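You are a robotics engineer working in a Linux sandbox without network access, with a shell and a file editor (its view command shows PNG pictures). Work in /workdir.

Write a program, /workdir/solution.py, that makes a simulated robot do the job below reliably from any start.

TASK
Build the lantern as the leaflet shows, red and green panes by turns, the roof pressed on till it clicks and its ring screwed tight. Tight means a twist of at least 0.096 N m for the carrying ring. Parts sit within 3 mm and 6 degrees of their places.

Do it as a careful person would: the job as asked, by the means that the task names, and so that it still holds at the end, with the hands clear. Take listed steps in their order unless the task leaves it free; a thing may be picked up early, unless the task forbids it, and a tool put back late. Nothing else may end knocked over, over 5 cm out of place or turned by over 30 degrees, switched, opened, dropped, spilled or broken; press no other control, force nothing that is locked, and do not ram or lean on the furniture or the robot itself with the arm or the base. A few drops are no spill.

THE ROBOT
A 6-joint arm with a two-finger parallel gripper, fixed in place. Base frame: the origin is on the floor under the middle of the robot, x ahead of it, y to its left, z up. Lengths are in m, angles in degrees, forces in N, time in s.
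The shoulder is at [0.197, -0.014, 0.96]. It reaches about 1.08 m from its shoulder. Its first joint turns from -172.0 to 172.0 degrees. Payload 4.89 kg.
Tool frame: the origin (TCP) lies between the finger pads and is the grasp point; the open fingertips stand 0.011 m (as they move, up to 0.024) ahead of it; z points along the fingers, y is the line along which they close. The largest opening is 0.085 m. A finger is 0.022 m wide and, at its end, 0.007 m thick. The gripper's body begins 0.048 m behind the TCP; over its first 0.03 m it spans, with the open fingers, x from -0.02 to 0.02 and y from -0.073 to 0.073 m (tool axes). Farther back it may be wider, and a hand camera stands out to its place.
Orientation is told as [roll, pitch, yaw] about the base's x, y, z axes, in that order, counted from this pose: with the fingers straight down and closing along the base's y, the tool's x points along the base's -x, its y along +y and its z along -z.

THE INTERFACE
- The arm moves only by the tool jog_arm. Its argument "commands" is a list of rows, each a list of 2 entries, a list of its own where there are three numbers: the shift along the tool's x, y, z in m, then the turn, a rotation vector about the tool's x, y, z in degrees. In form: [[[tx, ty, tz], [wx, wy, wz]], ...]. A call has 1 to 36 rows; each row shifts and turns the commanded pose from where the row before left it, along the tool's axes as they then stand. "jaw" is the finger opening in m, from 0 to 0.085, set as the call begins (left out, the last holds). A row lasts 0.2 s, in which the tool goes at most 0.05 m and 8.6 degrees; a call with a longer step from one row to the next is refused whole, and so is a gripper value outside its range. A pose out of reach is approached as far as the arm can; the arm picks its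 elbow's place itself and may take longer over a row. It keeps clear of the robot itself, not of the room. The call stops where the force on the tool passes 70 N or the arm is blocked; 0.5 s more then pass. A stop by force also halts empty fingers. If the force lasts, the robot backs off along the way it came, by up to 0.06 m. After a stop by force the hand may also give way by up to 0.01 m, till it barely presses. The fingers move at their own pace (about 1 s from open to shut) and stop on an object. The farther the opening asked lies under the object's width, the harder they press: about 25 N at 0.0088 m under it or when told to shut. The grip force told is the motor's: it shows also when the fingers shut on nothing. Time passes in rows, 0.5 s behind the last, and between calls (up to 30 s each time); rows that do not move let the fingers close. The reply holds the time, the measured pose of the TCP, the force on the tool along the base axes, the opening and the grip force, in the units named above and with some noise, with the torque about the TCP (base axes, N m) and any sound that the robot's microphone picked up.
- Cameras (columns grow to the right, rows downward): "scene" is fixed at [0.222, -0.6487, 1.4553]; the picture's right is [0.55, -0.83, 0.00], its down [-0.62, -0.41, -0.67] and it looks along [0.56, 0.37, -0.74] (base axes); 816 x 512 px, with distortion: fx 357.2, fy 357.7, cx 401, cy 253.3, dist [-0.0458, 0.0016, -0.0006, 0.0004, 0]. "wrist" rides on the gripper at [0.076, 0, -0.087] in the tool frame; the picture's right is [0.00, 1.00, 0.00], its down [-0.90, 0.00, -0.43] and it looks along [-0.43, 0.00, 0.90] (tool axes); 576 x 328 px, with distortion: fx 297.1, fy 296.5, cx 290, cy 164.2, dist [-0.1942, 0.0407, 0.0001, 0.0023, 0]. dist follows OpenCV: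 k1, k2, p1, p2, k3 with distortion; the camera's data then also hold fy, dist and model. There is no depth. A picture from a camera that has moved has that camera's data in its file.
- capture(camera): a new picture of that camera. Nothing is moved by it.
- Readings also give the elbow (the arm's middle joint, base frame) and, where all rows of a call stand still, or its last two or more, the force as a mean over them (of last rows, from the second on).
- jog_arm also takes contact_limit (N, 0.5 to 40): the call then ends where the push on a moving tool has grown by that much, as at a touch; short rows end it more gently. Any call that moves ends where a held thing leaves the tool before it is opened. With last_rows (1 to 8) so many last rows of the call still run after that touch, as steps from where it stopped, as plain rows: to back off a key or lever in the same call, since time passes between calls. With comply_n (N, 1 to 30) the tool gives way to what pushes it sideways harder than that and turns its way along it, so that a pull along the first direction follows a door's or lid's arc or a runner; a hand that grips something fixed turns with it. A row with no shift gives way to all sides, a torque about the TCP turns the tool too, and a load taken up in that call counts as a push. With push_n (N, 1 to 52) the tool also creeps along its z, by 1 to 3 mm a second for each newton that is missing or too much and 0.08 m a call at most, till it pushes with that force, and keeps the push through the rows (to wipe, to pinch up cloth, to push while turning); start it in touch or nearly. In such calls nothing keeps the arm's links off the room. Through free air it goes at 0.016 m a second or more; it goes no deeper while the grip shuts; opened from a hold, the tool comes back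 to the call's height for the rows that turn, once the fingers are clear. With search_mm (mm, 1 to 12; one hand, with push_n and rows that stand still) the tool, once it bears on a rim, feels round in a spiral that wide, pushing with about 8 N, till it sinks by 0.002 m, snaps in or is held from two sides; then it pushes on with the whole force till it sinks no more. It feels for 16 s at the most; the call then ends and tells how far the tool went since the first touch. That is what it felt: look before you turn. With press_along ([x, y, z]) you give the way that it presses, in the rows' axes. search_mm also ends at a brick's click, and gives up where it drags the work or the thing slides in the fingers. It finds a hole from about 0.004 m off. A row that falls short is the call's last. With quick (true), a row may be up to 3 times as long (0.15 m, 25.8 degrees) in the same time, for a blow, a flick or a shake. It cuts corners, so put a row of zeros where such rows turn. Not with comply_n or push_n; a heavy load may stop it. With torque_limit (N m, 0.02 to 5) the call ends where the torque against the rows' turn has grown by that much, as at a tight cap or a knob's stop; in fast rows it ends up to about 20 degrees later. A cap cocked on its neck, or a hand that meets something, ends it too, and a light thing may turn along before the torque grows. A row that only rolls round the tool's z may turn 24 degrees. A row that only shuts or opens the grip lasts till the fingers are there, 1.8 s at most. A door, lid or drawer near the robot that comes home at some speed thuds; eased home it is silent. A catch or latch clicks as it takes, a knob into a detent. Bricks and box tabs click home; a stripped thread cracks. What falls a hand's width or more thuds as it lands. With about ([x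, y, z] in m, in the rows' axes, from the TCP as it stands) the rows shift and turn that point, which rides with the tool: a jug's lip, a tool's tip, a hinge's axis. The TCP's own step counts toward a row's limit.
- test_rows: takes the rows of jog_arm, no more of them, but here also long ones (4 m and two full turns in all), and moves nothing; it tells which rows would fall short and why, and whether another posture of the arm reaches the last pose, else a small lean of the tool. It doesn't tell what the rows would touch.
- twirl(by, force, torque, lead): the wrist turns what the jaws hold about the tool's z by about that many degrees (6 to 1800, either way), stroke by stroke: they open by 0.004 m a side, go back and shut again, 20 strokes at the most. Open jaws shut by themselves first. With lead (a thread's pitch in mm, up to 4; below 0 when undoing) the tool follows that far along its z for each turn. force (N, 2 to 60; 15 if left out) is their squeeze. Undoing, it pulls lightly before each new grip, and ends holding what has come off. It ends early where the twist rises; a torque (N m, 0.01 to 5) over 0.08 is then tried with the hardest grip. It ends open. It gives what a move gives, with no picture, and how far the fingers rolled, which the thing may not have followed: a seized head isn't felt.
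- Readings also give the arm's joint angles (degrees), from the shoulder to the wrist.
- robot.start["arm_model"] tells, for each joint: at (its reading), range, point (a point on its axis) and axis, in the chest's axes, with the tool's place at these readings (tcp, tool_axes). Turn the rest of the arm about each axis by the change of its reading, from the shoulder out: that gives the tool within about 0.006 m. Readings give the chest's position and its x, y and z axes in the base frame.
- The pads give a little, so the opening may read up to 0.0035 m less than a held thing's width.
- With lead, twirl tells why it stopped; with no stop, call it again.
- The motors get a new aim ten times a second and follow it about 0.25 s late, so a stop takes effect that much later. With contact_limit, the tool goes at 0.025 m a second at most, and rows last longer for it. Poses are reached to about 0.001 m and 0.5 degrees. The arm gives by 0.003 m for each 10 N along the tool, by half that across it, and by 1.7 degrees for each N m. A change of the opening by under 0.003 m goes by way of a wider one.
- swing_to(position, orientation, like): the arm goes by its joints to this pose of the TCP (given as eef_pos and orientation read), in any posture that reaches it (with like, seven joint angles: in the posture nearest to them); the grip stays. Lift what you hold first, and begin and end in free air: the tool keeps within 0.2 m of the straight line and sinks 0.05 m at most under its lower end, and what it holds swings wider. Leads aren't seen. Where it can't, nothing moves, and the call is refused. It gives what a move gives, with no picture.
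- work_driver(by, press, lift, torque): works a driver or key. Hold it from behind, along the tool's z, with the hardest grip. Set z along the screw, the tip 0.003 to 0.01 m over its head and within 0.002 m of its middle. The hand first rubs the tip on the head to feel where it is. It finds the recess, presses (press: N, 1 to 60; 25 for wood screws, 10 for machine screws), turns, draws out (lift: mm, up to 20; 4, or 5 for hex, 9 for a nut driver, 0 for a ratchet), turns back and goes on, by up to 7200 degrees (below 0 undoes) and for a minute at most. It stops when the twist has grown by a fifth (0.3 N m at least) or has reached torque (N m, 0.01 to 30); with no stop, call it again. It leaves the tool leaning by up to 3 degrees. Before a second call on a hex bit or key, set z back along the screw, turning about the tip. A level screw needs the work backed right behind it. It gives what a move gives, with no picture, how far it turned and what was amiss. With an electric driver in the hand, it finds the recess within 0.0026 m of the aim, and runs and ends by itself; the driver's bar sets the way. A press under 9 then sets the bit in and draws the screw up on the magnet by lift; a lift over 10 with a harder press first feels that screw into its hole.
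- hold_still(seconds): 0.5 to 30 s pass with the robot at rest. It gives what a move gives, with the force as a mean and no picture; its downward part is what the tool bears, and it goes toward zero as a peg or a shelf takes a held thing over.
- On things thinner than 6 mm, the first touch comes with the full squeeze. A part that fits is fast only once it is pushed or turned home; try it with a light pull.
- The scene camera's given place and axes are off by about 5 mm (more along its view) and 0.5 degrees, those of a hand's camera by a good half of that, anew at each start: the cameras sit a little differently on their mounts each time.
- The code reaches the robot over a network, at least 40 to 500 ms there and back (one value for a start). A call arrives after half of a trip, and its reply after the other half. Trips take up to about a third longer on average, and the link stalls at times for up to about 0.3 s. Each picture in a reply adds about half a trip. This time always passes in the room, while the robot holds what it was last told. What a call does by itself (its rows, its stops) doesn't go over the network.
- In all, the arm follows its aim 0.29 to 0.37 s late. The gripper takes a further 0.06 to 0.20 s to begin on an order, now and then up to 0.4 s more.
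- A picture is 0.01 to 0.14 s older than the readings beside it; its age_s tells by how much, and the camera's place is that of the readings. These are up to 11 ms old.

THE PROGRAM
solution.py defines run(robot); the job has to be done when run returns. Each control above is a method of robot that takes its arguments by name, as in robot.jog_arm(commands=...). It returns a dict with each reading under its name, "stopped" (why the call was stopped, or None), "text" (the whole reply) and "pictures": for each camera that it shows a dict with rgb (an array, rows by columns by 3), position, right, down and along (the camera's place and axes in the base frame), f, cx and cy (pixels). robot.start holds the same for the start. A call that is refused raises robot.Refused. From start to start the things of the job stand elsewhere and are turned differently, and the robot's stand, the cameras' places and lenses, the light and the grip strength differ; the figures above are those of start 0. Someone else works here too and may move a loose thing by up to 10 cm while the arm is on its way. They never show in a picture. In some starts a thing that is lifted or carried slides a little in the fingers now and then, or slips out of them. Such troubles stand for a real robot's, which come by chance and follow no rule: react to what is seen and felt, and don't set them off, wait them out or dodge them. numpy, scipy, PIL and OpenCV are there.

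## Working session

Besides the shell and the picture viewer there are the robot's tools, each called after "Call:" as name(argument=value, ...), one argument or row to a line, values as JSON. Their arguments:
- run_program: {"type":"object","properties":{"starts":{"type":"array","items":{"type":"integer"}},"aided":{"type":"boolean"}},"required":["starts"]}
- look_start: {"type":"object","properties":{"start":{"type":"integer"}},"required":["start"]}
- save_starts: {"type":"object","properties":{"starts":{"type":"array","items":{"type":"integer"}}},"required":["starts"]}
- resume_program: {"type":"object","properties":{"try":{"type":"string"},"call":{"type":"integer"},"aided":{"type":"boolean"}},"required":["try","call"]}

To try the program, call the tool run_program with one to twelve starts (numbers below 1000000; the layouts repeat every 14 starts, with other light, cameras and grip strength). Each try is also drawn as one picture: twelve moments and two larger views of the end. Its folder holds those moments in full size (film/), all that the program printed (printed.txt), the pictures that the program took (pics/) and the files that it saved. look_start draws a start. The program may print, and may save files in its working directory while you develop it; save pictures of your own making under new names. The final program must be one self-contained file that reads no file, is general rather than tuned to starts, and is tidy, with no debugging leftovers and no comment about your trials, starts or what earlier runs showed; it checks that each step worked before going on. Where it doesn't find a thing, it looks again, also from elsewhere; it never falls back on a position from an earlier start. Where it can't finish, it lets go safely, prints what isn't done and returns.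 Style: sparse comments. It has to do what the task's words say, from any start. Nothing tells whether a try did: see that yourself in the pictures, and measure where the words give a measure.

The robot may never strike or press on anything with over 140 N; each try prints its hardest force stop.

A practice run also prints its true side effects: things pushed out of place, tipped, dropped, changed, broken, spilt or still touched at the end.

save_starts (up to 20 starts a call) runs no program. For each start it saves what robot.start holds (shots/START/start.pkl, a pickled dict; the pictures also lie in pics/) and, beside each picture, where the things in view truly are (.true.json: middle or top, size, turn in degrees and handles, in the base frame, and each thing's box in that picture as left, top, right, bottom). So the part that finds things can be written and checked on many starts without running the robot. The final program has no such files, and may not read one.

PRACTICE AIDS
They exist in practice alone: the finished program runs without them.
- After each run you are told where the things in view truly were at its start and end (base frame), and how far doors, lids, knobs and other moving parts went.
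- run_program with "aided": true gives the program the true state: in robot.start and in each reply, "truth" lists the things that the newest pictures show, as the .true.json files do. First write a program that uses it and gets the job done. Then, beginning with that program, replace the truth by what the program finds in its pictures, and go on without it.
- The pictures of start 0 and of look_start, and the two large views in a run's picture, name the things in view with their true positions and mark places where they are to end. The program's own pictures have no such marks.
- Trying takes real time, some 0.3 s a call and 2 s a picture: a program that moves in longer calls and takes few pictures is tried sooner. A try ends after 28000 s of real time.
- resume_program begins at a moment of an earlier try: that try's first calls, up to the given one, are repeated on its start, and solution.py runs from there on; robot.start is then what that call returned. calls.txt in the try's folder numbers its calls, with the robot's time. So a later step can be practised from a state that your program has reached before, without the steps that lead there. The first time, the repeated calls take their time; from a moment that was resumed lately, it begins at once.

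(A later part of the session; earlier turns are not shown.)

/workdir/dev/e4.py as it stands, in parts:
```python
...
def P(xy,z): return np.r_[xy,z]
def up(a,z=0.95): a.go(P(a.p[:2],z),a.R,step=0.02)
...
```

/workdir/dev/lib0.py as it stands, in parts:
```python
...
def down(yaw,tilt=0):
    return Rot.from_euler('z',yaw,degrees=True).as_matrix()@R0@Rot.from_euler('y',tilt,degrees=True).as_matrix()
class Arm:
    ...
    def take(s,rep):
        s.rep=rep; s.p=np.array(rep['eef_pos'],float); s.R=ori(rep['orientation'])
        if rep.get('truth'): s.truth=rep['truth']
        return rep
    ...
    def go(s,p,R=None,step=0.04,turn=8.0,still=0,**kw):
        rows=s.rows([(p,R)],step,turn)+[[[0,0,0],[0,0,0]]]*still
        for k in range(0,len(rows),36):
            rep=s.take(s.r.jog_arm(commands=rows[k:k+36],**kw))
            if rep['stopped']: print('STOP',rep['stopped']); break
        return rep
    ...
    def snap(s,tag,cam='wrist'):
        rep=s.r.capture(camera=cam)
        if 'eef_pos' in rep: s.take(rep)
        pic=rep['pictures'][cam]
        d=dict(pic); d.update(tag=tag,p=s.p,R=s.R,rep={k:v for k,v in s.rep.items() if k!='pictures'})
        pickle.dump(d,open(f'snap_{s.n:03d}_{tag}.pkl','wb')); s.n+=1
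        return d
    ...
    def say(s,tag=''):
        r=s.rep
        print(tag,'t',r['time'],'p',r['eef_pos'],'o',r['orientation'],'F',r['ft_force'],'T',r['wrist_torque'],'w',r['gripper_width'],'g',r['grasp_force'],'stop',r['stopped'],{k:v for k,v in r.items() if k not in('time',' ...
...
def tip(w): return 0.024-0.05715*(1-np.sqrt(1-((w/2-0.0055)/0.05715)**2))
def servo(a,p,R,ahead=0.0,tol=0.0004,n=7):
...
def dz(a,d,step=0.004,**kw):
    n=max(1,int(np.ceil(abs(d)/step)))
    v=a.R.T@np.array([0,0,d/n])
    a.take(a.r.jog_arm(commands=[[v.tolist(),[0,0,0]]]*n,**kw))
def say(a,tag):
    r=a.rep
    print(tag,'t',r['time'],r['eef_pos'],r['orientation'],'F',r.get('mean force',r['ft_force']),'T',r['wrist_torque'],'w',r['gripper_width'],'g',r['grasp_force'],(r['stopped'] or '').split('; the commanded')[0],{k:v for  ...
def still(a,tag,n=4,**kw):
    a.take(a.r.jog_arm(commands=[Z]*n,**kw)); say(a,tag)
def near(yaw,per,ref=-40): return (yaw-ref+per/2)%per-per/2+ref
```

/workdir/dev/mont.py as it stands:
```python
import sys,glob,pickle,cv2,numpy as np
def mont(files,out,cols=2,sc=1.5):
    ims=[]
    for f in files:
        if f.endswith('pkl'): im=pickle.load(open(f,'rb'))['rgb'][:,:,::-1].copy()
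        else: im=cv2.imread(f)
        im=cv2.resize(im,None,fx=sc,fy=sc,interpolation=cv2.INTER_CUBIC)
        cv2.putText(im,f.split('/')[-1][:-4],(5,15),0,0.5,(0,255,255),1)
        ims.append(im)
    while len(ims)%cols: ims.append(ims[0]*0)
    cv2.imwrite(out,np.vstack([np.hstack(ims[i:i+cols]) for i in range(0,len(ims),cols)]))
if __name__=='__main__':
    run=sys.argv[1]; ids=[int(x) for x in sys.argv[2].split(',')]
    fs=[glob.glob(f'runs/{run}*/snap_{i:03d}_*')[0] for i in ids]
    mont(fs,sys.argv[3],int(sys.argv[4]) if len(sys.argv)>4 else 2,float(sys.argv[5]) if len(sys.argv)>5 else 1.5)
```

View /workdir/v/a.png

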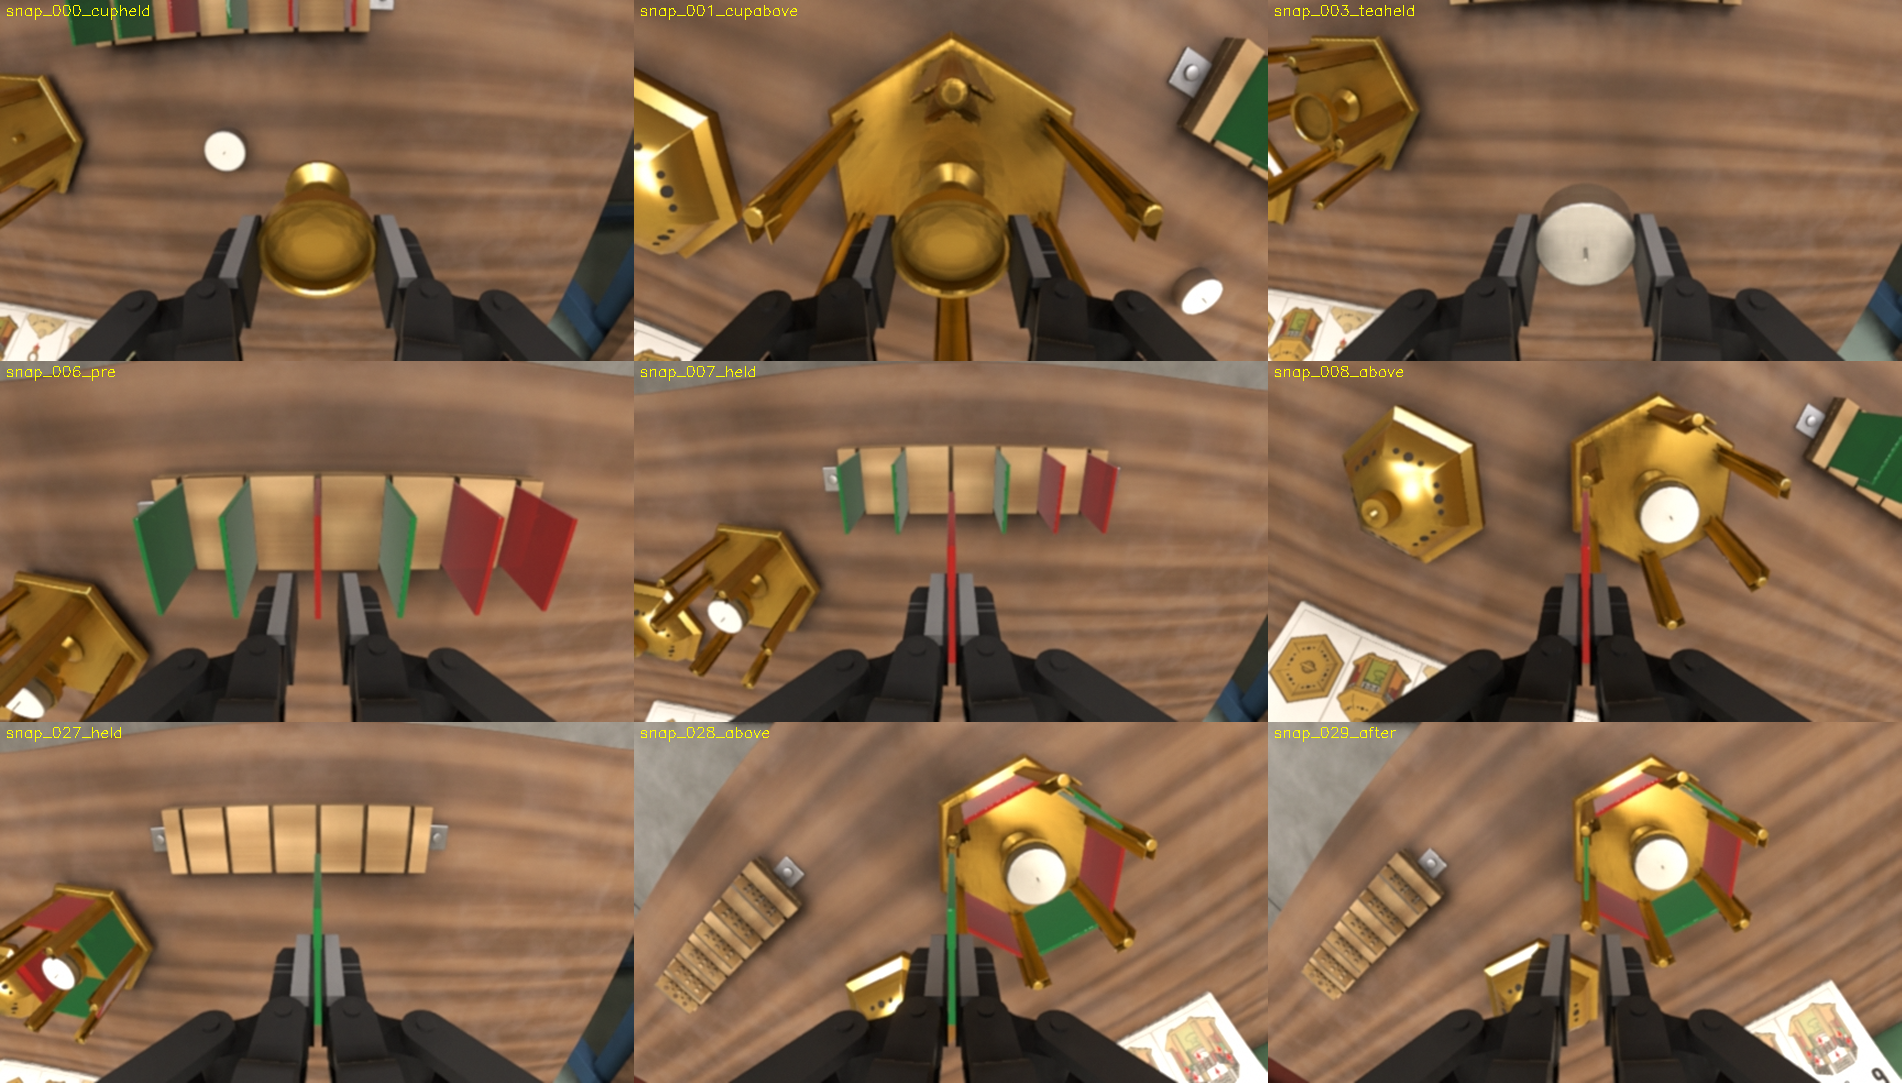

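Call:
resume_program(
  try="005_start0",
  call=227,
  aided=true,
)

```text
start 0: the program ran to its end; ended at 536 s after 149 calls; force stops 0; side effects: ln roof is still touched; picture: runs/006_start0/film.png
truly, at the start (base frame, m): lantern base middle [0.681, -0.349, 0.795], turned -113.0 degrees; red glass pane middle [0.841, -0.035, 0.779], turned -45.0 degrees; red glass pane middle [0.813, -0.064, 0.779], turned -45.0 degrees; green glass pane middle [0.785, -0.092, 0.779], turned -45.0 degrees; red glass pane middle [0.757, -0.12, 0.779], turned -45.0 degrees; green glass pane middle [0.728, -0.148, 0.779], turned -45.0 degrees; green glass pane middle [0.7, -0.177, 0.779], turned -45.0 degrees; pierced band middle [0.46, -0.417, 0.762], turned -45.0 degrees; pierced band middle [0.431, -0.445, 0.762], turned -45.0 degrees; pierced band middle [0.403, -0.474, 0.762], turned -45.0 degrees; pierced band middle [0.375, -0.502, 0.762], turned -45.0 degrees; pierced band middle [0.346, -0.53, 0.762], turned -45.0 degrees; pierced band middle [0.318, -0.559, 0.762], turned -45.0 degrees; candle cup middle [0.898, -0.125, 0.765], turned -2.0 degrees; tea light middle [0.859, -0.205, 0.748], turned -41.0 degrees; lantern roof middle [0.6, -0.54, 0.777], turned 127.0 degrees
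truly, at the end (base frame, m): lantern base middle [0.681, -0.349, 0.795], turned -113.0 degrees; green glass pane middle [0.628, -0.356, 0.789], turned -83.0 degrees; red glass pane middle [0.66, -0.399, 0.789], turned -23.0 degrees; pierced band middle [0.659, -0.398, 0.834], turned -22.0 degrees; pierced band middle [0.375, -0.502, 0.762], turned -45.0 degrees; pierced band middle [0.627, -0.356, 0.834], turned -83.0 degrees; lantern roof middle [0.681, -0.349, 0.879], turned 127.0 degrees; carrying ring middle [0.496, -0.729, 0.765], turned 40.0 degrees; leaflet middle [0.867, -0.701, 0.873], turned -139.0 degrees
1, -0.02, 0.01] w 0.003 g 19.9 stopped in row 13: the force on the tool changed by as much as was asked 
  bottom z [ 0.6489 -0.3062  0.82  ]
open t 460.1 [0.6479, -0.3048, 0.8597] [0.0, -0.1, 37.1] F [0.03, 0.15, -0.06] T [-0.01, -0.01, 0.02] w 0.0119 g 0.0  
  servo 0 [-0.5  1.3  0.5] [-0.3  0.   0.1]
  servo 2 [ 0.4  1.2 -0.3] [0.2 0.1 0.2]
grip t 473.8 [0.3181, -0.5595, 0.7882] [0.3, -0.1, -44.9] F [1.12, 1.1, 0.03] T [0.04, -0.02, -0.02] w 0.0031 g 19.6  
  servo 3 [ 0.7 -0.6 -0.1] [ 0.  -0.1 -0. ]
down t 491.7 [0.6274, -0.3567, 0.8601] [0.0, 0.1, -82.7] F [-0.2, 0.9, 0.8] T [-0.01, -0.04, 0.0] w 0.0031 g 20.1 stopped in row 13: the force on the tool changed by as much as was asked 
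  bottom z [ 0.6278 -0.3559  0.8199]
open t 493.4 [0.627, -0.3581, 0.8602] [0.0, 0.1, -82.7] F [-0.02, -0.08, 0.1] T [-0.01, 0.03, 0.04] w 0.0121 g 0.1  
  servo 1 [ 0.2  0.1 -1. ] [ 0.1  0.2 -0.1]
grip t 503.5 [0.6, -0.5398, 0.8171] [0.1, -0.2, -45.1] F [-0.07, -0.07, 0.36] T [0.15, -0.3, 0.06] w 0.0255 g 24.8  
carry t 507.3 [0.6003, -0.5429, 0.9698] [0.1, -0.2, -45.1] F [0.17, 0.23, -1.85] T [-0.02, 0.02, 0.02] w 0.0255 g 24.8  
  servo 6 [-0.5 -0.7 -0.4] [ 0.2 -0.2  0. ]
down t 520.8 [0.6808, -0.3487, 0.9191] [0.2, 0.3, -44.6] F [-2.0, 0.9, -2.1] T [-0.01, 0.02, -0.02] w 0.0255 g 24.5 stopped in row 9: the force on the tool changed by as much as was asked {'heard': 'snap'}
  bottom z [ 0.6807 -0.348   0.842 ]
hold t 522.3 [0.6808, -0.3487, 0.9191] [0.2, 0.3, -44.6] F [-2.25, 1.11, -1.88] T [-0.05, 0.02, 0.04] w 0.0255 g 24.7  
press t 524.6 [0.6808, -0.3487, 0.9191] [0.2, 0.2, -44.6] F [-0.5, 0.2, -0.3] T [0.0, 0.04, 0.05] w 0.0255 g 25.0 stopped in row 9: the force on the tool changed by as much as was asked 
  bottom z [ 0.6808 -0.3481  0.842 ]
hold t 526.1 [0.6808, -0.3487, 0.9191] [0.2, 0.2, -44.6] F [0.22, 0.05, 0.25] T [0.03, -0.03, 0.01] w 0.0255 g 24.4  
press t 529.0 [0.6808, -0.3488, 0.9191] [0.3, 0.4, -44.5] F [-2.5, 1.8, 0.9] T [0.05, 0.03, 0.09] w 0.0255 g 24.8 stopped in row 11: the force on the tool changed by as much as was asked 
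  bottom z [ 0.6807 -0.348   0.842 ]
hold t 530.5 [0.6808, -0.3488, 0.9191] [0.3, 0.4, -44.5] F [-1.89, 2.41, 0.81] T [0.01, -0.03, 0.08] w 0.0255 g 24.7  
press t 534.0 [0.6811, -0.3494, 0.9155] [0.2, -0.2, -44.3] F [-3.8, 2.2, 21.0] T [0.03, 0.06, 0.08] w 0.0255 g 25.3  
  bottom z [ 0.6815 -0.3492  0.8384]
hold t 535.5 [0.6811, -0.3494, 0.9154] [0.2, -0.3, -44.3] F [-2.77, 2.47, 20.7] T [0.06, 0.08, 0.11] w 0.0255 g 25.0
```

```bash
cd /workdir; grep -v servo runs/006_start0/printed.txt | head -20 | cut -c1-220; tail -3 runs/006_start0/calls.txt
cat > dev/e6.py <<'EOF'
def run(robot):
    a=Arm(robot)
    still(a,'open',jaw=0.045); up(a,1.0); a.snap('roofon')
    ring=np.array([0.49599,-0.72911]); ry=40.43
    R=down(near(ry,180)); a.go(P(ring,1.0),R,jaw=0.03); a.go(P(ring,0.85),R); a.snap('ringpre')
    servo(a,P(ring,0.74+0.016+0.024),R,0.02); still(a,'grip',jaw=0.0); off=a.R.T@(P(ring,0.74)-a.p)
    up(a,1.0); still(a,'carry'); a.snap('ringheld')
    R=down(60); a.go(P(B,1.0),R); tp=P(B,0.92)-R@off; servo(a,tp,R,off[2]); a.snap('ringabove')
    dz(a,-0.016,0.001,contact_limit=3); say(a,'down'); print('  bottom z',(a.p+a.R@off).round(4)); still(a,'hold')
    for i in range(6):
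        a.take(robot.jog_arm(commands=[[[0,0,0],[0,0,10]]]*3,push_n=4,torque_limit=0.15)); say(a,'turn'); print('  bottom z',(a.p+a.R@off).round(4))
    a.snap('turned')
EOF
(cat dev/lib0.py; sed -n 1,4p dev/e4.py; cat dev/e6.py) > solution.py
```

```text
grip t 323.8 [0.4596, -0.4174, 0.7868] [0.2, 0.0, -44.9] F [0.13, -0.23, 0.06] T [-0.01, -0.02, -0.02] w 0.0023 g 20.0  
down t 338.1 [0.6595, -0.3982, 0.8607] [-0.1, -0.1, -22.4] F [0.7, 0.4, 1.9] T [0.0, -0.01, 0.01] w 0.0023 g 19.6 stopped in row 13: the force on the tool changed by as much as was asked 
  bottom z [ 0.6594 -0.3982  0.8219]
open t 339.8 [0.6595, -0.3982, 0.8608] [-0.1, -0.1, -22.4] F [0.24, 0.03, -0.05] T [0.01, 0.02, -0.02] w 0.0119 g 0.1  
grip t 352.7 [0.4313, -0.4449, 0.7879] [0.1, -0.1, -45.0] F [0.11, -0.16, -0.04] T [0.0, 0.02, 0.02] w 0.0026 g 19.7  
down t 368.8 [0.7118, -0.392, 0.864] [-0.2, -0.3, 37.3] F [-0.4, -0.3, 0.8] T [0.0, 0.0, 0.02] w 0.0026 g 19.8 stopped in row 13: the force on the tool changed by as much as was asked 
  bottom z [ 0.7126 -0.3921  0.8241]
open t 370.7 [0.7118, -0.392, 0.864] [-0.2, -0.3, 37.3] F [0.08, 0.01, 0.24] T [0.03, -0.01, 0.01] w 0.0119 g 0.0  
grip t 384.3 [0.4026, -0.4735, 0.789] [0.0, -0.2, -45.2] F [-0.01, 0.04, -0.14] T [0.0, 0.04, 0.02] w 0.0029 g 20.2  
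down t 400.6 [0.7342, -0.3412, 0.8612] [0.0, 0.1, -82.5] F [-0.1, -0.9, 0.9] T [-0.03, -0.01, -0.01] w 0.0029 g 20.2 stopped in row 13: the force on the tool changed by as much as was asked 
  bottom z [ 0.7344 -0.3415  0.8202]
open t 402.3 [0.7351, -0.3405, 0.8611] [0.0, 0.1, -82.4] F [-0.17, -0.07, 0.23] T [0.0, 0.02, 0.01] w 0.0121 g 0.1  
grip t 412.2 [0.3748, -0.5023, 0.7885] [-0.1, 0.1, -45.3] F [0.14, 0.09, -0.06] T [-0.01, 0.01, -0.04] w 0.0031 g 20.4  
STOP stopped in row 3: the held thing left the tool; the commanded pose is now the measured one
down t 426.2 [0.7009, -0.2987, 0.8558] [-0.1, -0.1, -22.6] F [0.0, -0.2, 0.3] T [-0.01, -0.02, 0.0] w 0.0 g 20.0  
  bottom z [ 0.7009 -0.2985  0.8153]
open t 428.1 [0.7009, -0.2987, 0.8558] [-0.1, -0.1, -22.6] F [0.16, -0.11, -0.02] T [0.03, -0.01, 0.0] w 0.0121 g 0.1  
grip t 441.9 [0.3471, -0.5294, 0.7876] [-0.2, -0.1, -44.8] F [-0.62, -0.57, 0.24] T [0.0, 0.04, -0.05] w 0.003 g 20.3  
down t 458.4 [0.6481, -0.3056, 0.8596] [0.0, -0.1, 37.1] F [0.0, 0.4, 1.2] T [0.01, -0.02, 0.01] w 0.003 g 19.9 stopped in row 13: the force on the tool changed by as much as was asked 
  bottom z [ 0.6489 -0.3062  0.82  ]
374 534.0 s jog_arm
375 535.5 s jog_arm
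376 535.5 s capture
```

Call:
resume_program(
  try="006_start0",
  call=376,
  aided=true,
)

```text
start 0: the program ran to its end; ended at 586 s after 37 calls; force stops 0; side effects: ln ring is still touched; picture: runs/007_start0/film.png
truly, at the start (base frame, m): lantern base middle [0.681, -0.349, 0.795], turned -113.0 degrees; red glass pane middle [0.841, -0.035, 0.779], turned -45.0 degrees; red glass pane middle [0.813, -0.064, 0.779], turned -45.0 degrees; green glass pane middle [0.785, -0.092, 0.779], turned -45.0 degrees; red glass pane middle [0.757, -0.12, 0.779], turned -45.0 degrees; green glass pane middle [0.728, -0.148, 0.779], turned -45.0 degrees; green glass pane middle [0.7, -0.177, 0.779], turned -45.0 degrees; pierced band middle [0.46, -0.417, 0.762], turned -45.0 degrees; pierced band middle [0.431, -0.445, 0.762], turned -45.0 degrees; pierced band middle [0.403, -0.474, 0.762], turned -45.0 degrees; pierced band middle [0.375, -0.502, 0.762], turned -45.0 degrees; pierced band middle [0.346, -0.53, 0.762], turned -45.0 degrees; pierced band middle [0.318, -0.559, 0.762], turned -45.0 degrees; candle cup middle [0.898, -0.125, 0.765], turned -2.0 degrees; tea light middle [0.859, -0.205, 0.748], turned -41.0 degrees; lantern roof middle [0.6, -0.54, 0.777], turned 127.0 degrees
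truly, at the end (base frame, m): lantern base middle [0.681, -0.349, 0.795], turned -113.0 degrees; red glass pane middle [0.649, -0.306, 0.789], turned 37.0 degrees; red glass pane middle [0.734, -0.341, 0.789], turned -83.0 degrees; green glass pane middle [0.628, -0.356, 0.789], turned -83.0 degrees; red glass pane middle [0.66, -0.399, 0.789], turned -23.0 degrees; green glass pane middle [0.702, -0.299, 0.789], turned -23.0 degrees; green glass pane middle [0.713, -0.392, 0.789], turned 38.0 degrees; pierced band middle [0.66, -0.398, 0.834], turned -22.0 degrees; pierced band middle [0.451, -0.427, 0.758], turned -45.0 degrees; pierced band middle [0.403, -0.474, 0.762], turned -45.0 degrees; pierced band middle [0.375, -0.502, 0.762], turned -45.0 degrees; pierced band middle [0.346, -0.53, 0.762], turned -45.0 degrees; pierced band middle [0.318, -0.559, 0.762], turned -45.0 degrees; candle cup middle [0.68, -0.349, 0.783], turned 20.0 degrees; tea light middle [0.681, -0.35, 0.809], turned -18.0 degrees; lantern roof middle [0.6, -0.54, 0.777], turned 127.0 degrees
open t 536.0 [0.4696, -0.407, 1.0925] [0.0, 0.6, -126.8] F [-0.04, 0.3, -0.03] T [-0.01, -0.03, -0.02] w 0.0444 g 0.1  
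  servo 6 [-0.2 -0.6 -0.5] [-0.2 -0.1 -0. ]
grip t 555.9 [0.4962, -0.7284, 0.7807] [-0.2, 0.1, 40.4] F [0.08, 0.19, 0.38] T [0.03, 0.04, 0.01] w 0.0059 g 23.7  
carry t 560.3 [0.4953, -0.73, 0.9996] [-0.2, 0.1, 40.4] F [0.22, 0.05, -0.37] T [-0.03, 0.02, -0.01] w 0.0059 g 23.7  
  servo 6 [-0.   0.7 -0.4] [-0.1 -0.  -0.2]
down t 576.5 [0.6802, -0.3479, 0.945] [-0.1, 0.0, 59.8] F [0.6, -0.5, -0.9] T [-0.02, -0.01, 0.01] w 0.0059 g 24.0  
  bottom z [ 0.6802 -0.3485  0.9043]
hold t 578.0 [0.6801, -0.3479, 0.945] [-0.1, 0.0, 59.8] F [-0.22, 0.04, -0.78] T [0.02, 0.01, 0.0] w 0.0059 g 23.5  
turn t 579.3 [0.6805, -0.3483, 0.9398] [-0.2, 0.0, 30.0] F [-0.1, 0.2, -0.1] T [-0.03, 0.04, -0.01] w 0.0059 g 23.8  
  bottom z [ 0.6802 -0.3489  0.8991]
turn t 580.7 [0.6804, -0.3485, 0.9346] [-0.2, 0.0, 0.1] F [0.0, 0.2, -0.1] T [0.04, 0.03, -0.04] w 0.0059 g 23.7  
  bottom z [ 0.6799 -0.3489  0.8939]
turn t 582.0 [0.6804, -0.3484, 0.93] [-0.2, 0.0, -29.9] F [0.2, 0.1, 0.6] T [0.01, -0.01, -0.01] w 0.0059 g 23.7  
  bottom z [ 0.6797 -0.3485  0.8893]
turn t 583.3 [0.6804, -0.3484, 0.9242] [-0.2, 0.0, -59.9] F [-0.1, 0.6, -0.3] T [0.02, 0.01, 0.03] w 0.0059 g 23.9  
  bottom z [ 0.6798 -0.3481  0.8835]
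turn t 584.6 [0.6803, -0.3486, 0.9198] [-0.3, 0.0, -89.8] F [0.3, -0.1, -1.0] T [0.01, 0.01, 0.0] w 0.0059 g 23.8  
  bottom z [ 0.6798 -0.3481  0.8791]
turn t 585.9 [0.6803, -0.3486, 0.9147] [0.1, -0.1, -120.0] F [0.3, 0.0, -0.3] T [0.03, 0.01, 0.01] w 0.0059 g 23.3  
  bottom z [ 0.6804 -0.3481  0.874 ]
```

```bash
cd /workdir; cat runs/007_start0/printed.txt | head -10 | cut -c1-220; tail -2 runs/007_start0/calls.txt; python3 - <<'EOF'
import sys,glob; sys.path.insert(0,'dev')
from mont import mont
g=lambda r,i:glob.glob(f'runs/{r}*/snap_{i:03d}*')[0]
mont([g('006',i) for i in (0,1,4,14,15,16)]+[g('007',i) for i in (0,2,3)],'v/a.png',3,1.1)
EOF
```

```text
open t 536.0 [0.4696, -0.407, 1.0925] [0.0, 0.6, -126.8] F [-0.04, 0.3, -0.03] T [-0.01, -0.03, -0.02] w 0.0444 g 0.1  
  servo 6 [-0.2 -0.6 -0.5] [-0.2 -0.1 -0. ]
grip t 555.9 [0.4962, -0.7284, 0.7807] [-0.2, 0.1, 40.4] F [0.08, 0.19, 0.38] T [0.03, 0.04, 0.01] w 0.0059 g 23.7  
carry t 560.3 [0.4953, -0.73, 0.9996] [-0.2, 0.1, 40.4] F [0.22, 0.05, -0.37] T [-0.03, 0.02, -0.01] w 0.0059 g 23.7  
  servo 6 [-0.   0.7 -0.4] [-0.1 -0.  -0.2]
down t 576.5 [0.6802, -0.3479, 0.945] [-0.1, 0.0, 59.8] F [0.6, -0.5, -0.9] T [-0.02, -0.01, 0.01] w 0.0059 g 24.0  
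  bottom z [ 0.6802 -0.3485  0.9043]
hold t 578.0 [0.6801, -0.3479, 0.945] [-0.1, 0.0, 59.8] F [-0.22, 0.04, -0.78] T [0.02, 0.01, 0.0] w 0.0059 g 23.5  
turn t 579.3 [0.6805, -0.3483, 0.9398] [-0.2, 0.0, 30.0] F [-0.1, 0.2, -0.1] T [-0.03, 0.04, -0.01] w 0.0059 g 23.8  
  bottom z [ 0.6802 -0.3489  0.8991]
412 585.9 s jog_arm
413 586.0 s capture
```

View /workdir/v/a.png

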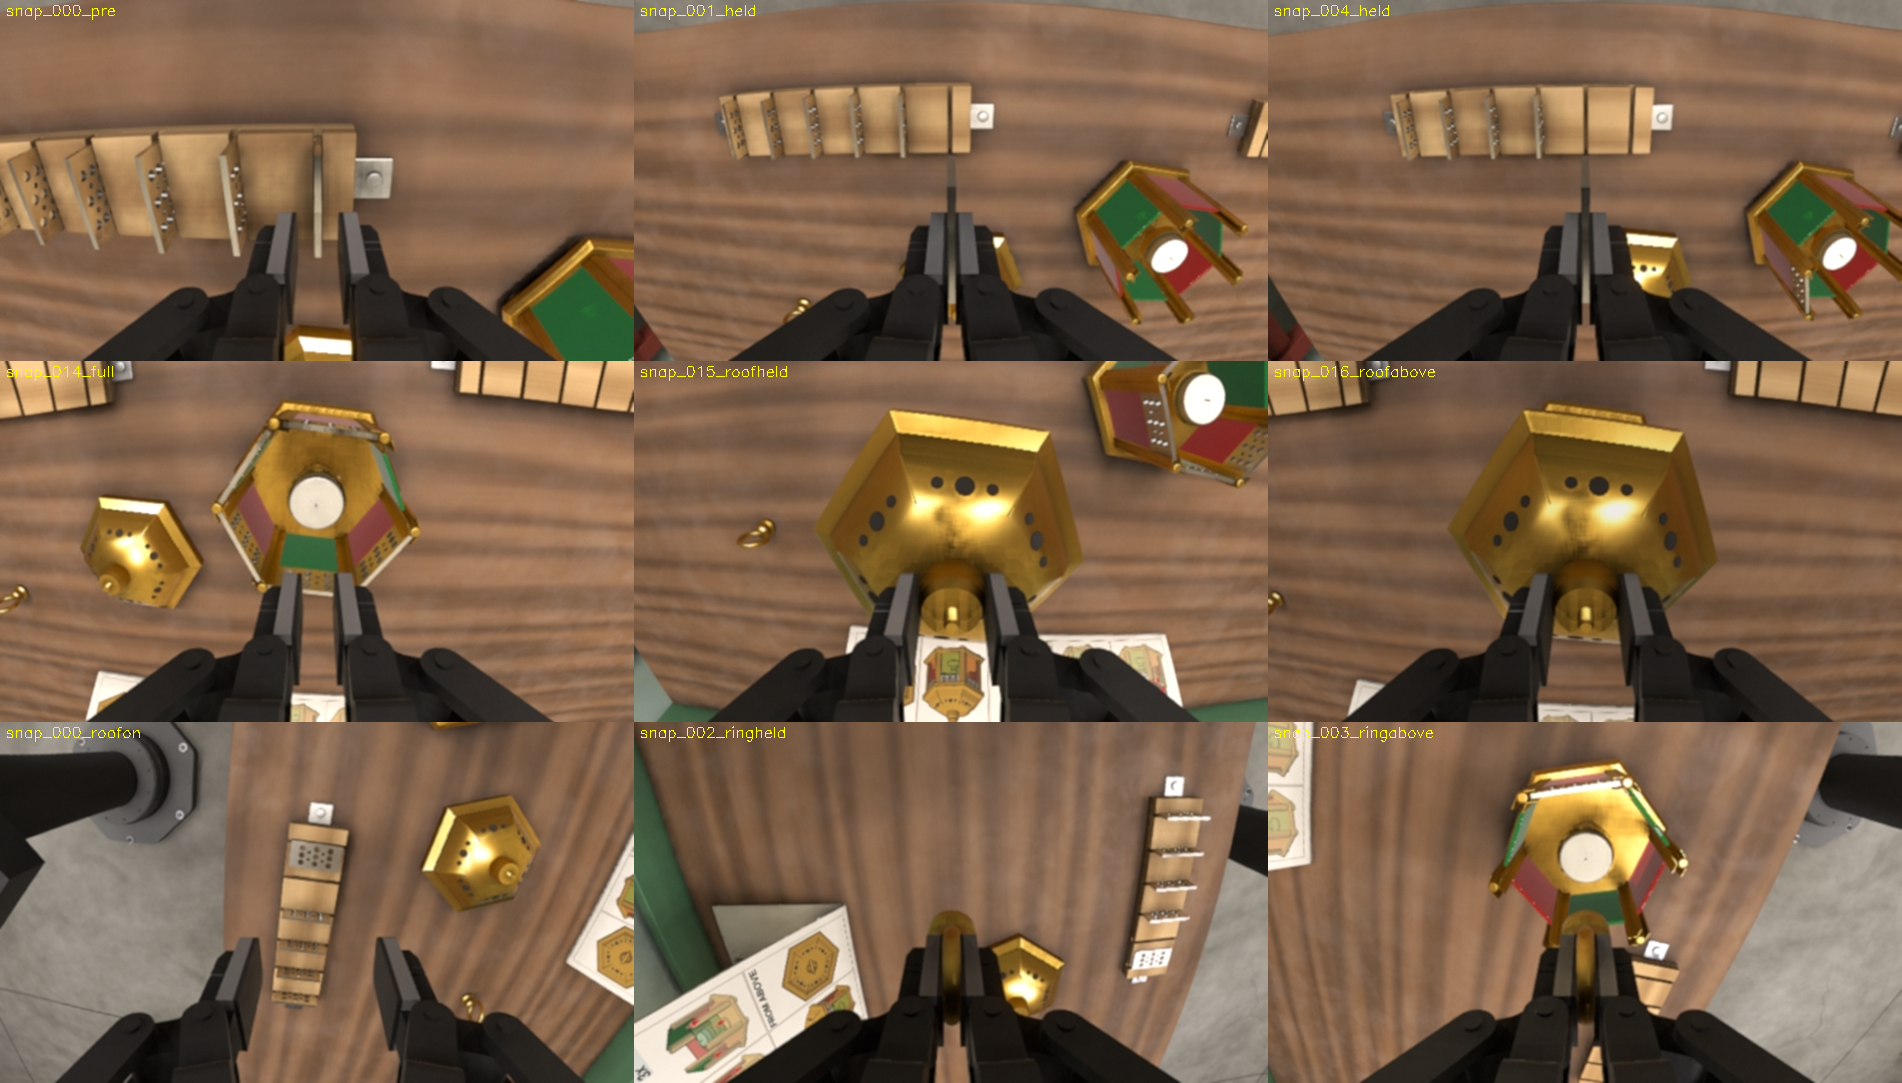

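```bash
cd /workdir; cat > dev/e6.py <<'EOF'
def torq(a,n=8):
    return np.mean([a.take(a.r.jog_arm(commands=[Z]))['wrist_torque'] for i in range(n)],0).round(3)
def run(robot):
    a=Arm(robot)
    roof=np.array([0.6003,-0.53972]); RY=126.97
    y0=-45; R=down(y0); a.go(P(roof,1.0),R,jaw=0.04); a.go(P(roof,0.86),R); servo(a,P(roof,0.8045-0.012+tip(0.024)),R,0.02); still(a,'grip',jaw=0.0); off=a.R.T@(P(roof,0.74)-a.p)
    up(a,0.97); still(a,'carry')
    R=down(near(y0+BY-RY,60)); a.go(P(B,0.97),R); tp=P(B,0.856)-R@off; servo(a,tp,R,off[2])
    for i in range(9):
        dz(a,-0.002,0.001); still(a,'z %.4f'%(a.p+a.R@off)[2]) if not 'heard' in a.rep else say(a,'z %.4f'%(a.p+a.R@off)[2])
    still(a,'open',jaw=0.045); up(a,1.0); a.snap('roofon')
    ring=np.array([0.49599,-0.72911]); ry=40.43
    R=down(near(ry,180)); a.go(P(ring,1.0),R,jaw=0.03); a.go(P(ring,0.85),R)
    servo(a,P(ring,0.74+0.016+0.024),R,0.02); still(a,'grip',jaw=0.0); off=a.R.T@(P(ring,0.74)-a.p)
    up(a,1.0); still(a,'carry'); a.snap('ringheld')
    R=down(100); a.go(P(B,1.0),R); tp=P(B,0.92)-R@off; servo(a,tp,R,off[2]); a.snap('ringabove')
    dz(a,-0.016,0.001,contact_limit=3); say(a,'down'); print('  bottom z',(a.p+a.R@off).round(4)); still(a,'hold')
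    for i in range(9):
        a.take(robot.jog_arm(commands=[[[0,0,0],[0,0,10]]]*3,push_n=4,torque_limit=0.1)); say(a,'turn %.4f'%(a.p+a.R@off)[2])
        if a.rep['stopped']: break
    print(torq(a))
    a.snap('turned')
EOF
(cat dev/lib0.py; sed -n 1,4p dev/e4.py; cat dev/e6.py) > solution.py
```

```text
(no output)
```

Call:
run_program(
  starts=[0],
  aided=true,
)

```text
start 0: the program ran to its end; ended at 102 s after 76 calls; force stops 0; side effects: ln ring is still touched; picture: runs/008_start0/film.png
truly, at the start (base frame, m): lantern base middle [0.681, -0.349, 0.795], turned -113.0 degrees; red glass pane middle [0.841, -0.035, 0.779], turned -45.0 degrees; red glass pane middle [0.813, -0.064, 0.779], turned -45.0 degrees; green glass pane middle [0.785, -0.092, 0.779], turned -45.0 degrees; red glass pane middle [0.757, -0.12, 0.779], turned -45.0 degrees; green glass pane middle [0.728, -0.148, 0.779], turned -45.0 degrees; green glass pane middle [0.7, -0.177, 0.779], turned -45.0 degrees; pierced band middle [0.46, -0.417, 0.762], turned -45.0 degrees; pierced band middle [0.431, -0.445, 0.762], turned -45.0 degrees; pierced band middle [0.403, -0.474, 0.762], turned -45.0 degrees; pierced band middle [0.375, -0.502, 0.762], turned -45.0 degrees; pierced band middle [0.346, -0.53, 0.762], turned -45.0 degrees; pierced band middle [0.318, -0.559, 0.762], turned -45.0 degrees; candle cup middle [0.898, -0.125, 0.765], turned -2.0 degrees; tea light middle [0.859, -0.205, 0.748], turned -41.0 degrees; lantern roof middle [0.6, -0.54, 0.777], turned 127.0 degrees
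truly, at the end (base frame, m): lantern base middle [0.681, -0.349, 0.795], turned -113.0 degrees; red glass pane middle [0.813, -0.064, 0.779], turned -45.0 degrees; green glass pane middle [0.785, -0.092, 0.779], turned -45.0 degrees; red glass pane middle [0.757, -0.12, 0.779], turned -45.0 degrees; green glass pane middle [0.728, -0.148, 0.779], turned -45.0 degrees; green glass pane middle [0.7, -0.177, 0.779], turned -45.0 degrees; pierced band middle [0.46, -0.417, 0.762], turned -45.0 degrees; pierced band middle [0.431, -0.445, 0.762], turned -45.0 degrees; pierced band middle [0.403, -0.474, 0.762], turned -45.0 degrees; pierced band middle [0.375, -0.502, 0.762], turned -45.0 degrees; pierced band middle [0.346, -0.53, 0.762], turned -45.0 degrees; pierced band middle [0.318, -0.559, 0.762], turned -45.0 degrees; candle cup middle [0.898, -0.125, 0.765], turned -2.0 degrees; tea light middle [0.859, -0.205, 0.748], turned -41.0 degrees; lantern roof middle [0.681, -0.349, 0.879], turned 127.0 degrees; carrying ring middle [0.68, -0.349, 0.936], turned -170.0 degrees
3493, 0.9213] [-0.2, 0.0, -44.6] F [0.38, -0.03, -1.63] T [0.01, -0.04, 0.02] w 0.0253 g 25.1  
z 0.8430 t 42.2 [0.6806, -0.349, 0.9194] [-0.2, 0.0, -44.6] F [0.34, -0.06, -0.25] T [-0.04, -0.03, -0.01] w 0.0253 g 24.7  
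z 0.8428 t 44.8 [0.6806, -0.349, 0.9192] [-0.2, 0.0, -44.6] F [0.28, 0.01, 2.74] T [0.03, -0.09, -0.01] w 0.0253 g 24.9  
z 0.8421 t 45.9 [0.681, -0.3493, 0.9185] [-0.2, -0.1, -44.6] F [2.2, -2.0, 5.9] T [-0.01, -0.03, 0.03] w 0.0253 g 24.8  {'heard': 'snap'}
z 0.8421 t 48.5 [0.681, -0.3493, 0.9185] [-0.2, -0.2, -44.5] F [1.1, -1.31, 10.49] T [0.04, -0.01, 0.04] w 0.0253 g 24.5  
open t 51.7 [0.681, -0.3494, 0.9185] [-0.2, 0.0, -44.5] F [-0.01, 0.03, 0.0] T [-0.02, 0.01, 0.01] w 0.0452 g 0.0  
  servo 1 [-0.4 -0.1  0.7] [-0.   0.2 -0. ]
grip t 62.5 [0.4961, -0.7291, 0.7808] [0.0, -0.2, 40.4] F [-0.25, 0.63, 1.95] T [0.03, 0.0, -0.01] w 0.0061 g 24.0  
carry t 66.9 [0.497, -0.7275, 0.9992] [0.0, -0.2, 40.4] F [0.03, -0.09, -0.67] T [-0.02, -0.02, -0.01] w 0.0061 g 23.6  
  servo 6 [0.1 0.3 0.7] [-0.   0.1 -0.1]
down t 81.4 [0.6805, -0.3485, 0.9532] [0.0, -0.1, 99.9] F [1.1, 0.0, 0.0] T [0.0, -0.01, -0.01] w 0.0061 g 24.1 stopped in row 10: the force on the tool changed by as much as was asked 
  bottom z [ 0.6805 -0.3487  0.9124]
hold t 82.9 [0.6805, -0.3485, 0.9532] [0.0, -0.1, 99.9] F [0.76, -0.52, -0.01] T [0.02, 0.0, 0.01] w 0.0061 g 24.5  
turn 0.9123 t 84.2 [0.6806, -0.3485, 0.9531] [0.0, -0.1, 70.1] F [0.0, 0.6, 4.4] T [0.04, 0.01, 0.01] w 0.0061 g 24.0  
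turn 0.9122 t 85.6 [0.6807, -0.3486, 0.953] [0.0, -0.2, 40.1] F [0.4, -1.1, 1.8] T [0.0, 0.0, 0.01] w 0.0061 g 24.1  
turn 0.9121 t 86.9 [0.6807, -0.3487, 0.9529] [0.0, -0.1, 10.2] F [-0.3, 1.4, 4.7] T [0.04, 0.02, 0.0] w 0.0061 g 23.8  
turn 0.9120 t 88.2 [0.6807, -0.3488, 0.9528] [0.1, -0.1, -20.0] F [0.0, 0.5, 2.9] T [-0.02, -0.03, 0.05] w 0.0061 g 23.8  
turn 0.9119 t 89.5 [0.6807, -0.3489, 0.9527] [0.1, 0.0, -49.9] F [-0.3, -0.3, 2.9] T [0.0, -0.01, 0.0] w 0.0061 g 23.7  
turn 0.9118 t 90.8 [0.6806, -0.3491, 0.9526] [0.0, 0.2, -80.1] F [-0.3, 0.9, 4.8] T [-0.15, -0.05, -0.01] w 0.0061 g 24.1  
turn 0.9118 t 92.2 [0.6804, -0.349, 0.9526] [0.0, 0.1, -110.0] F [-0.4, 0.4, 4.9] T [0.02, 0.03, 0.02] w 0.0061 g 23.7  
turn 0.9117 t 93.5 [0.6803, -0.349, 0.9525] [0.0, 0.1, -140.2] F [0.4, 0.2, 3.2] T [0.03, 0.01, 0.04] w 0.0061 g 24.0  
turn 0.9116 t 94.8 [0.6803, -0.3489, 0.9524] [-0.1, 0.1, -170.1] F [-0.5, -0.2, 3.2] T [-0.01, -0.05, -0.01] w 0.0061 g 24.0  
[-0.009  0.009  0.022]
```

```bash
cd /workdir; cat runs/008_start0/printed.txt | head -16 | cut -c1-220; tail -2 runs/008_start0/calls.txt
```

```text
  servo 6 [-0.6  0.2 -0.2] [-0.1  0.2 -0. ]
grip t 15.7 [0.6009, -0.5398, 0.8164] [-0.1, -0.2, -45.0] F [0.01, -0.08, 0.12] T [0.1, -0.16, 0.02] w 0.0253 g 24.7  
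carry t 19.5 [0.601, -0.5397, 0.9681] [-0.1, -0.2, -45.0] F [0.07, 0.02, -1.62] T [0.01, 0.02, -0.01] w 0.0253 g 24.8  
  servo 3 [ 0.1 -0.2  0.2] [-0.2 -0.1  0.1]
z 0.8537 t 28.9 [0.6814, -0.3489, 0.9301] [-0.2, 0.1, -44.6] F [-0.17, -0.01, -1.74] T [0.02, -0.01, -0.03] w 0.0253 g 25.0  
z 0.8517 t 31.5 [0.6802, -0.3485, 0.9281] [-0.2, 0.1, -44.6] F [0.24, -0.04, -1.38] T [0.03, -0.02, -0.03] w 0.0253 g 24.4  
z 0.8494 t 34.1 [0.6802, -0.3487, 0.926] [-0.2, 0.1, -44.6] F [-0.08, 0.02, -1.83] T [0.01, -0.01, -0.02] w 0.0253 g 24.7  
z 0.8474 t 36.7 [0.6807, -0.3493, 0.9239] [-0.2, 0.1, -44.6] F [0.08, -0.07, -1.94] T [0.0, 0.0, -0.03] w 0.0253 g 24.9  
z 0.8452 t 39.4 [0.6808, -0.3493, 0.9213] [-0.2, 0.0, -44.6] F [0.38, -0.03, -1.63] T [0.01, -0.04, 0.02] w 0.0253 g 25.1  
z 0.8430 t 42.2 [0.6806, -0.349, 0.9194] [-0.2, 0.0, -44.6] F [0.34, -0.06, -0.25] T [-0.04, -0.03, -0.01] w 0.0253 g 24.7  
z 0.8428 t 44.8 [0.6806, -0.349, 0.9192] [-0.2, 0.0, -44.6] F [0.28, 0.01, 2.74] T [0.03, -0.09, -0.01] w 0.0253 g 24.9  
z 0.8421 t 45.9 [0.681, -0.3493, 0.9185] [-0.2, -0.1, -44.6] F [2.2, -2.0, 5.9] T [-0.01, -0.03, 0.03] w 0.0253 g 24.8  {'heard': 'snap'}
z 0.8421 t 48.5 [0.681, -0.3493, 0.9185] [-0.2, -0.2, -44.5] F [1.1, -1.31, 10.49] T [0.04, -0.01, 0.04] w 0.0253 g 24.5  
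open t 51.7 [0.681, -0.3494, 0.9185] [-0.2, 0.0, -44.5] F [-0.01, 0.03, 0.0] T [-0.02, 0.01, 0.01] w 0.0452 g 0.0  
  servo 1 [-0.4 -0.1  0.7] [-0.   0.2 -0. ]
grip t 62.5 [0.4961, -0.7291, 0.7808] [0.0, -0.2, 40.4] F [-0.25, 0.63, 1.95] T [0.03, 0.0, -0.01] w 0.0061 g 24.0  
75 102.2 s jog_arm
76 102.3 s capture
```

```bash
cd /workdir; cat > dev/e7.py <<'EOF'
def torq(a,n=8):
    return np.mean([a.take(a.r.jog_arm(commands=[Z]))['wrist_torque'] for i in range(n)],0).round(3)
def run(robot):
    a=Arm(robot)
    for k in range(16):
        a.take(robot.jog_arm(commands=[Z]*2,jaw=0.046))
        a.take(robot.jog_arm(commands=[[[0,0,0],[0,0,-22.5]]]*8+[Z]))
        a.take(robot.jog_arm(commands=[Z]*3,jaw=0.0)); say(a,'grip')
        a.take(robot.jog_arm(commands=[[[0,0,0],[0,0,6]]]*30,push_n=4,torque_limit=0.06)); say(a,'turn')
        if a.rep['stopped']: break
    print(torq(a)); say(a,'')
    for k in range(14):
        a.take(robot.jog_arm(commands=[[[0,0,0],[0,0,2]]])); say(a,'step'); t=torq(a,4); print(t)
        if t[2]>0.16: break
    a.snap('turned')
EOF
(cat dev/lib0.py; sed -n 1,4p dev/e4.py; cat dev/e7.py) > solution.py
```

```text
(no output)
```

Call:
resume_program(
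  try="008_start0",
  call=76,
  aided=true,
)

```text
start 0: the program ran to its end; ended at 233 s after 72 calls; force stops 0; side effects: ln ring is still touched; picture: runs/009_start0/film.png
truly, at the start (base frame, m): lantern base middle [0.681, -0.349, 0.795], turned -113.0 degrees; red glass pane middle [0.841, -0.035, 0.779], turned -45.0 degrees; red glass pane middle [0.813, -0.064, 0.779], turned -45.0 degrees; green glass pane middle [0.785, -0.092, 0.779], turned -45.0 degrees; red glass pane middle [0.757, -0.12, 0.779], turned -45.0 degrees; green glass pane middle [0.728, -0.148, 0.779], turned -45.0 degrees; green glass pane middle [0.7, -0.177, 0.779], turned -45.0 degrees; pierced band middle [0.46, -0.417, 0.762], turned -45.0 degrees; pierced band middle [0.431, -0.445, 0.762], turned -45.0 degrees; pierced band middle [0.403, -0.474, 0.762], turned -45.0 degrees; pierced band middle [0.375, -0.502, 0.762], turned -45.0 degrees; pierced band middle [0.346, -0.53, 0.762], turned -45.0 degrees; pierced band middle [0.318, -0.559, 0.762], turned -45.0 degrees; candle cup middle [0.898, -0.125, 0.765], turned -2.0 degrees; tea light middle [0.859, -0.205, 0.748], turned -41.0 degrees; lantern roof middle [0.6, -0.54, 0.777], turned 127.0 degrees
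truly, at the end (base frame, m): lantern base middle [0.681, -0.349, 0.795], turned -113.0 degrees; green glass pane middle [0.785, -0.092, 0.779], turned -45.0 degrees; red glass pane middle [0.757, -0.12, 0.779], turned -45.0 degrees; green glass pane middle [0.728, -0.148, 0.779], turned -45.0 degrees; green glass pane middle [0.7, -0.177, 0.779], turned -45.0 degrees; pierced band middle [0.46, -0.417, 0.762], turned -45.0 degrees; pierced band middle [0.431, -0.445, 0.762], turned -45.0 degrees; pierced band middle [0.403, -0.474, 0.762], turned -45.0 degrees; pierced band middle [0.375, -0.502, 0.762], turned -45.0 degrees; pierced band middle [0.346, -0.53, 0.762], turned -45.0 degrees; pierced band middle [0.318, -0.559, 0.762], turned -45.0 degrees; candle cup middle [0.898, -0.125, 0.765], turned -2.0 degrees; tea light middle [0.859, -0.205, 0.748], turned -41.0 degrees; lantern roof middle [0.681, -0.349, 0.879], turned 124.0 degrees; carrying ring middle [0.68, -0.349, 0.933], turned 103.0 degrees; leaflet middle [0.867, -0.701, 0.873], turned -139.0 degrees
3, 0.51, 2.88] T [-0.01, -0.04, -0.01] w 0.006 g 23.9  
turn t 129.0 [0.6808, -0.349, 0.9512] [0.0, 0.1, -169.9] F [-1.1, 0.3, 4.5] T [0.04, 0.05, 0.04] w 0.006 g 24.0  
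grip t 135.8 [0.6801, -0.3489, 0.9512] [0.2, 0.0, 10.1] F [-0.43, 1.39, 2.48] T [0.04, 0.01, 0.01] w 0.006 g 24.0  
turn t 142.5 [0.681, -0.349, 0.9507] [-0.2, 0.2, -169.6] F [1.8, 2.3, 3.8] T [-0.11, -0.02, 0.03] w 0.006 g 23.7  
grip t 149.3 [0.6804, -0.3489, 0.9506] [0.0, 0.1, 10.1] F [-0.3, 1.03, 2.92] T [0.02, -0.02, 0.01] w 0.0058 g 23.8  
turn t 156.0 [0.6806, -0.3489, 0.9501] [-0.1, 0.2, -169.8] F [1.3, 1.2, 5.0] T [0.05, -0.02, 0.03] w 0.0058 g 24.2  
grip t 163.4 [0.6797, -0.349, 0.9501] [0.2, 0.0, 10.2] F [-0.39, 1.3, 1.65] T [0.0, -0.01, -0.02] w 0.0061 g 24.0  
turn t 170.1 [0.6804, -0.3495, 0.9495] [-0.1, 0.2, -169.6] F [2.8, 1.5, 4.3] T [0.01, 0.0, -0.01] w 0.0061 g 24.1  {'heard': 'pop'}
grip t 176.9 [0.6799, -0.349, 0.9497] [0.0, 0.0, 10.0] F [-0.2, -0.04, 3.28] T [-0.03, 0.02, 0.03] w 0.006 g 23.5  
turn t 183.6 [0.68, -0.3485, 0.9492] [0.0, 0.0, -169.8] F [-0.6, 0.6, 4.9] T [-0.01, 0.08, 0.01] w 0.006 g 23.8  
grip t 190.5 [0.6808, -0.3489, 0.9492] [0.1, -0.1, 10.0] F [-0.5, 0.49, 2.69] T [0.02, 0.01, 0.03] w 0.0061 g 24.4  
turn t 193.9 [0.6809, -0.3493, 0.949] [0.0, 0.0, -64.0] F [-0.2, 0.5, -0.6] T [-0.04, -0.02, -0.04] w 0.0061 g 23.6 stopped in row 14: the torque grew by the amount asked 
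[ 0.012 -0.008  0.008]
 t 201.1 [0.6809, -0.3493, 0.949] [0.0, 0.0, -64.1] F [-0.08, -0.02, 0.09] T [0.0, -0.03, 0.0] w 0.0061 g 23.6  
step t 202.0 [0.6809, -0.3493, 0.949] [0.0, 0.0, -66.2] F [0.8, -0.3, 0.2] T [-0.01, -0.01, 0.09] w 0.0061 g 24.1  
[0.005 0.003 0.06 ]
step t 206.5 [0.6809, -0.3494, 0.949] [0.0, 0.0, -68.0] F [-0.5, -1.1, 0.1] T [-0.01, 0.01, 0.13] w 0.0061 g 24.4  
[-0.015 -0.002  0.075]
step t 211.1 [0.6809, -0.3494, 0.949] [0.0, 0.0, -69.9] F [-0.5, -0.5, 0.4] T [0.0, -0.03, 0.11] w 0.0061 g 24.4  
[ 0.005 -0.015  0.115]
step t 215.7 [0.6809, -0.3494, 0.9489] [0.0, 0.0, -71.8] F [-0.4, 0.3, -0.2] T [-0.02, 0.0, 0.16] w 0.0061 g 24.2  
[ 0.002 -0.008  0.098]
step t 220.2 [0.6808, -0.3494, 0.9489] [0.0, 0.0, -73.7] F [0.0, -0.2, 0.6] T [0.01, 0.01, 0.1] w 0.0061 g 23.4  
[ 0.008 -0.005  0.138]
step t 224.8 [0.6808, -0.3494, 0.9489] [0.0, 0.0, -75.9] F [0.0, 0.1, -0.5] T [0.02, 0.01, 0.13] w 0.0061 g 24.1  
[-0.017 -0.01   0.128]
step t 229.3 [0.6808, -0.3494, 0.9489] [0.0, 0.0, -77.6] F [-0.1, 0.2, 0.9] T [0.04, 0.01, 0.21] w 0.0061 g 23.6  
[0.018 0.005 0.165]
```

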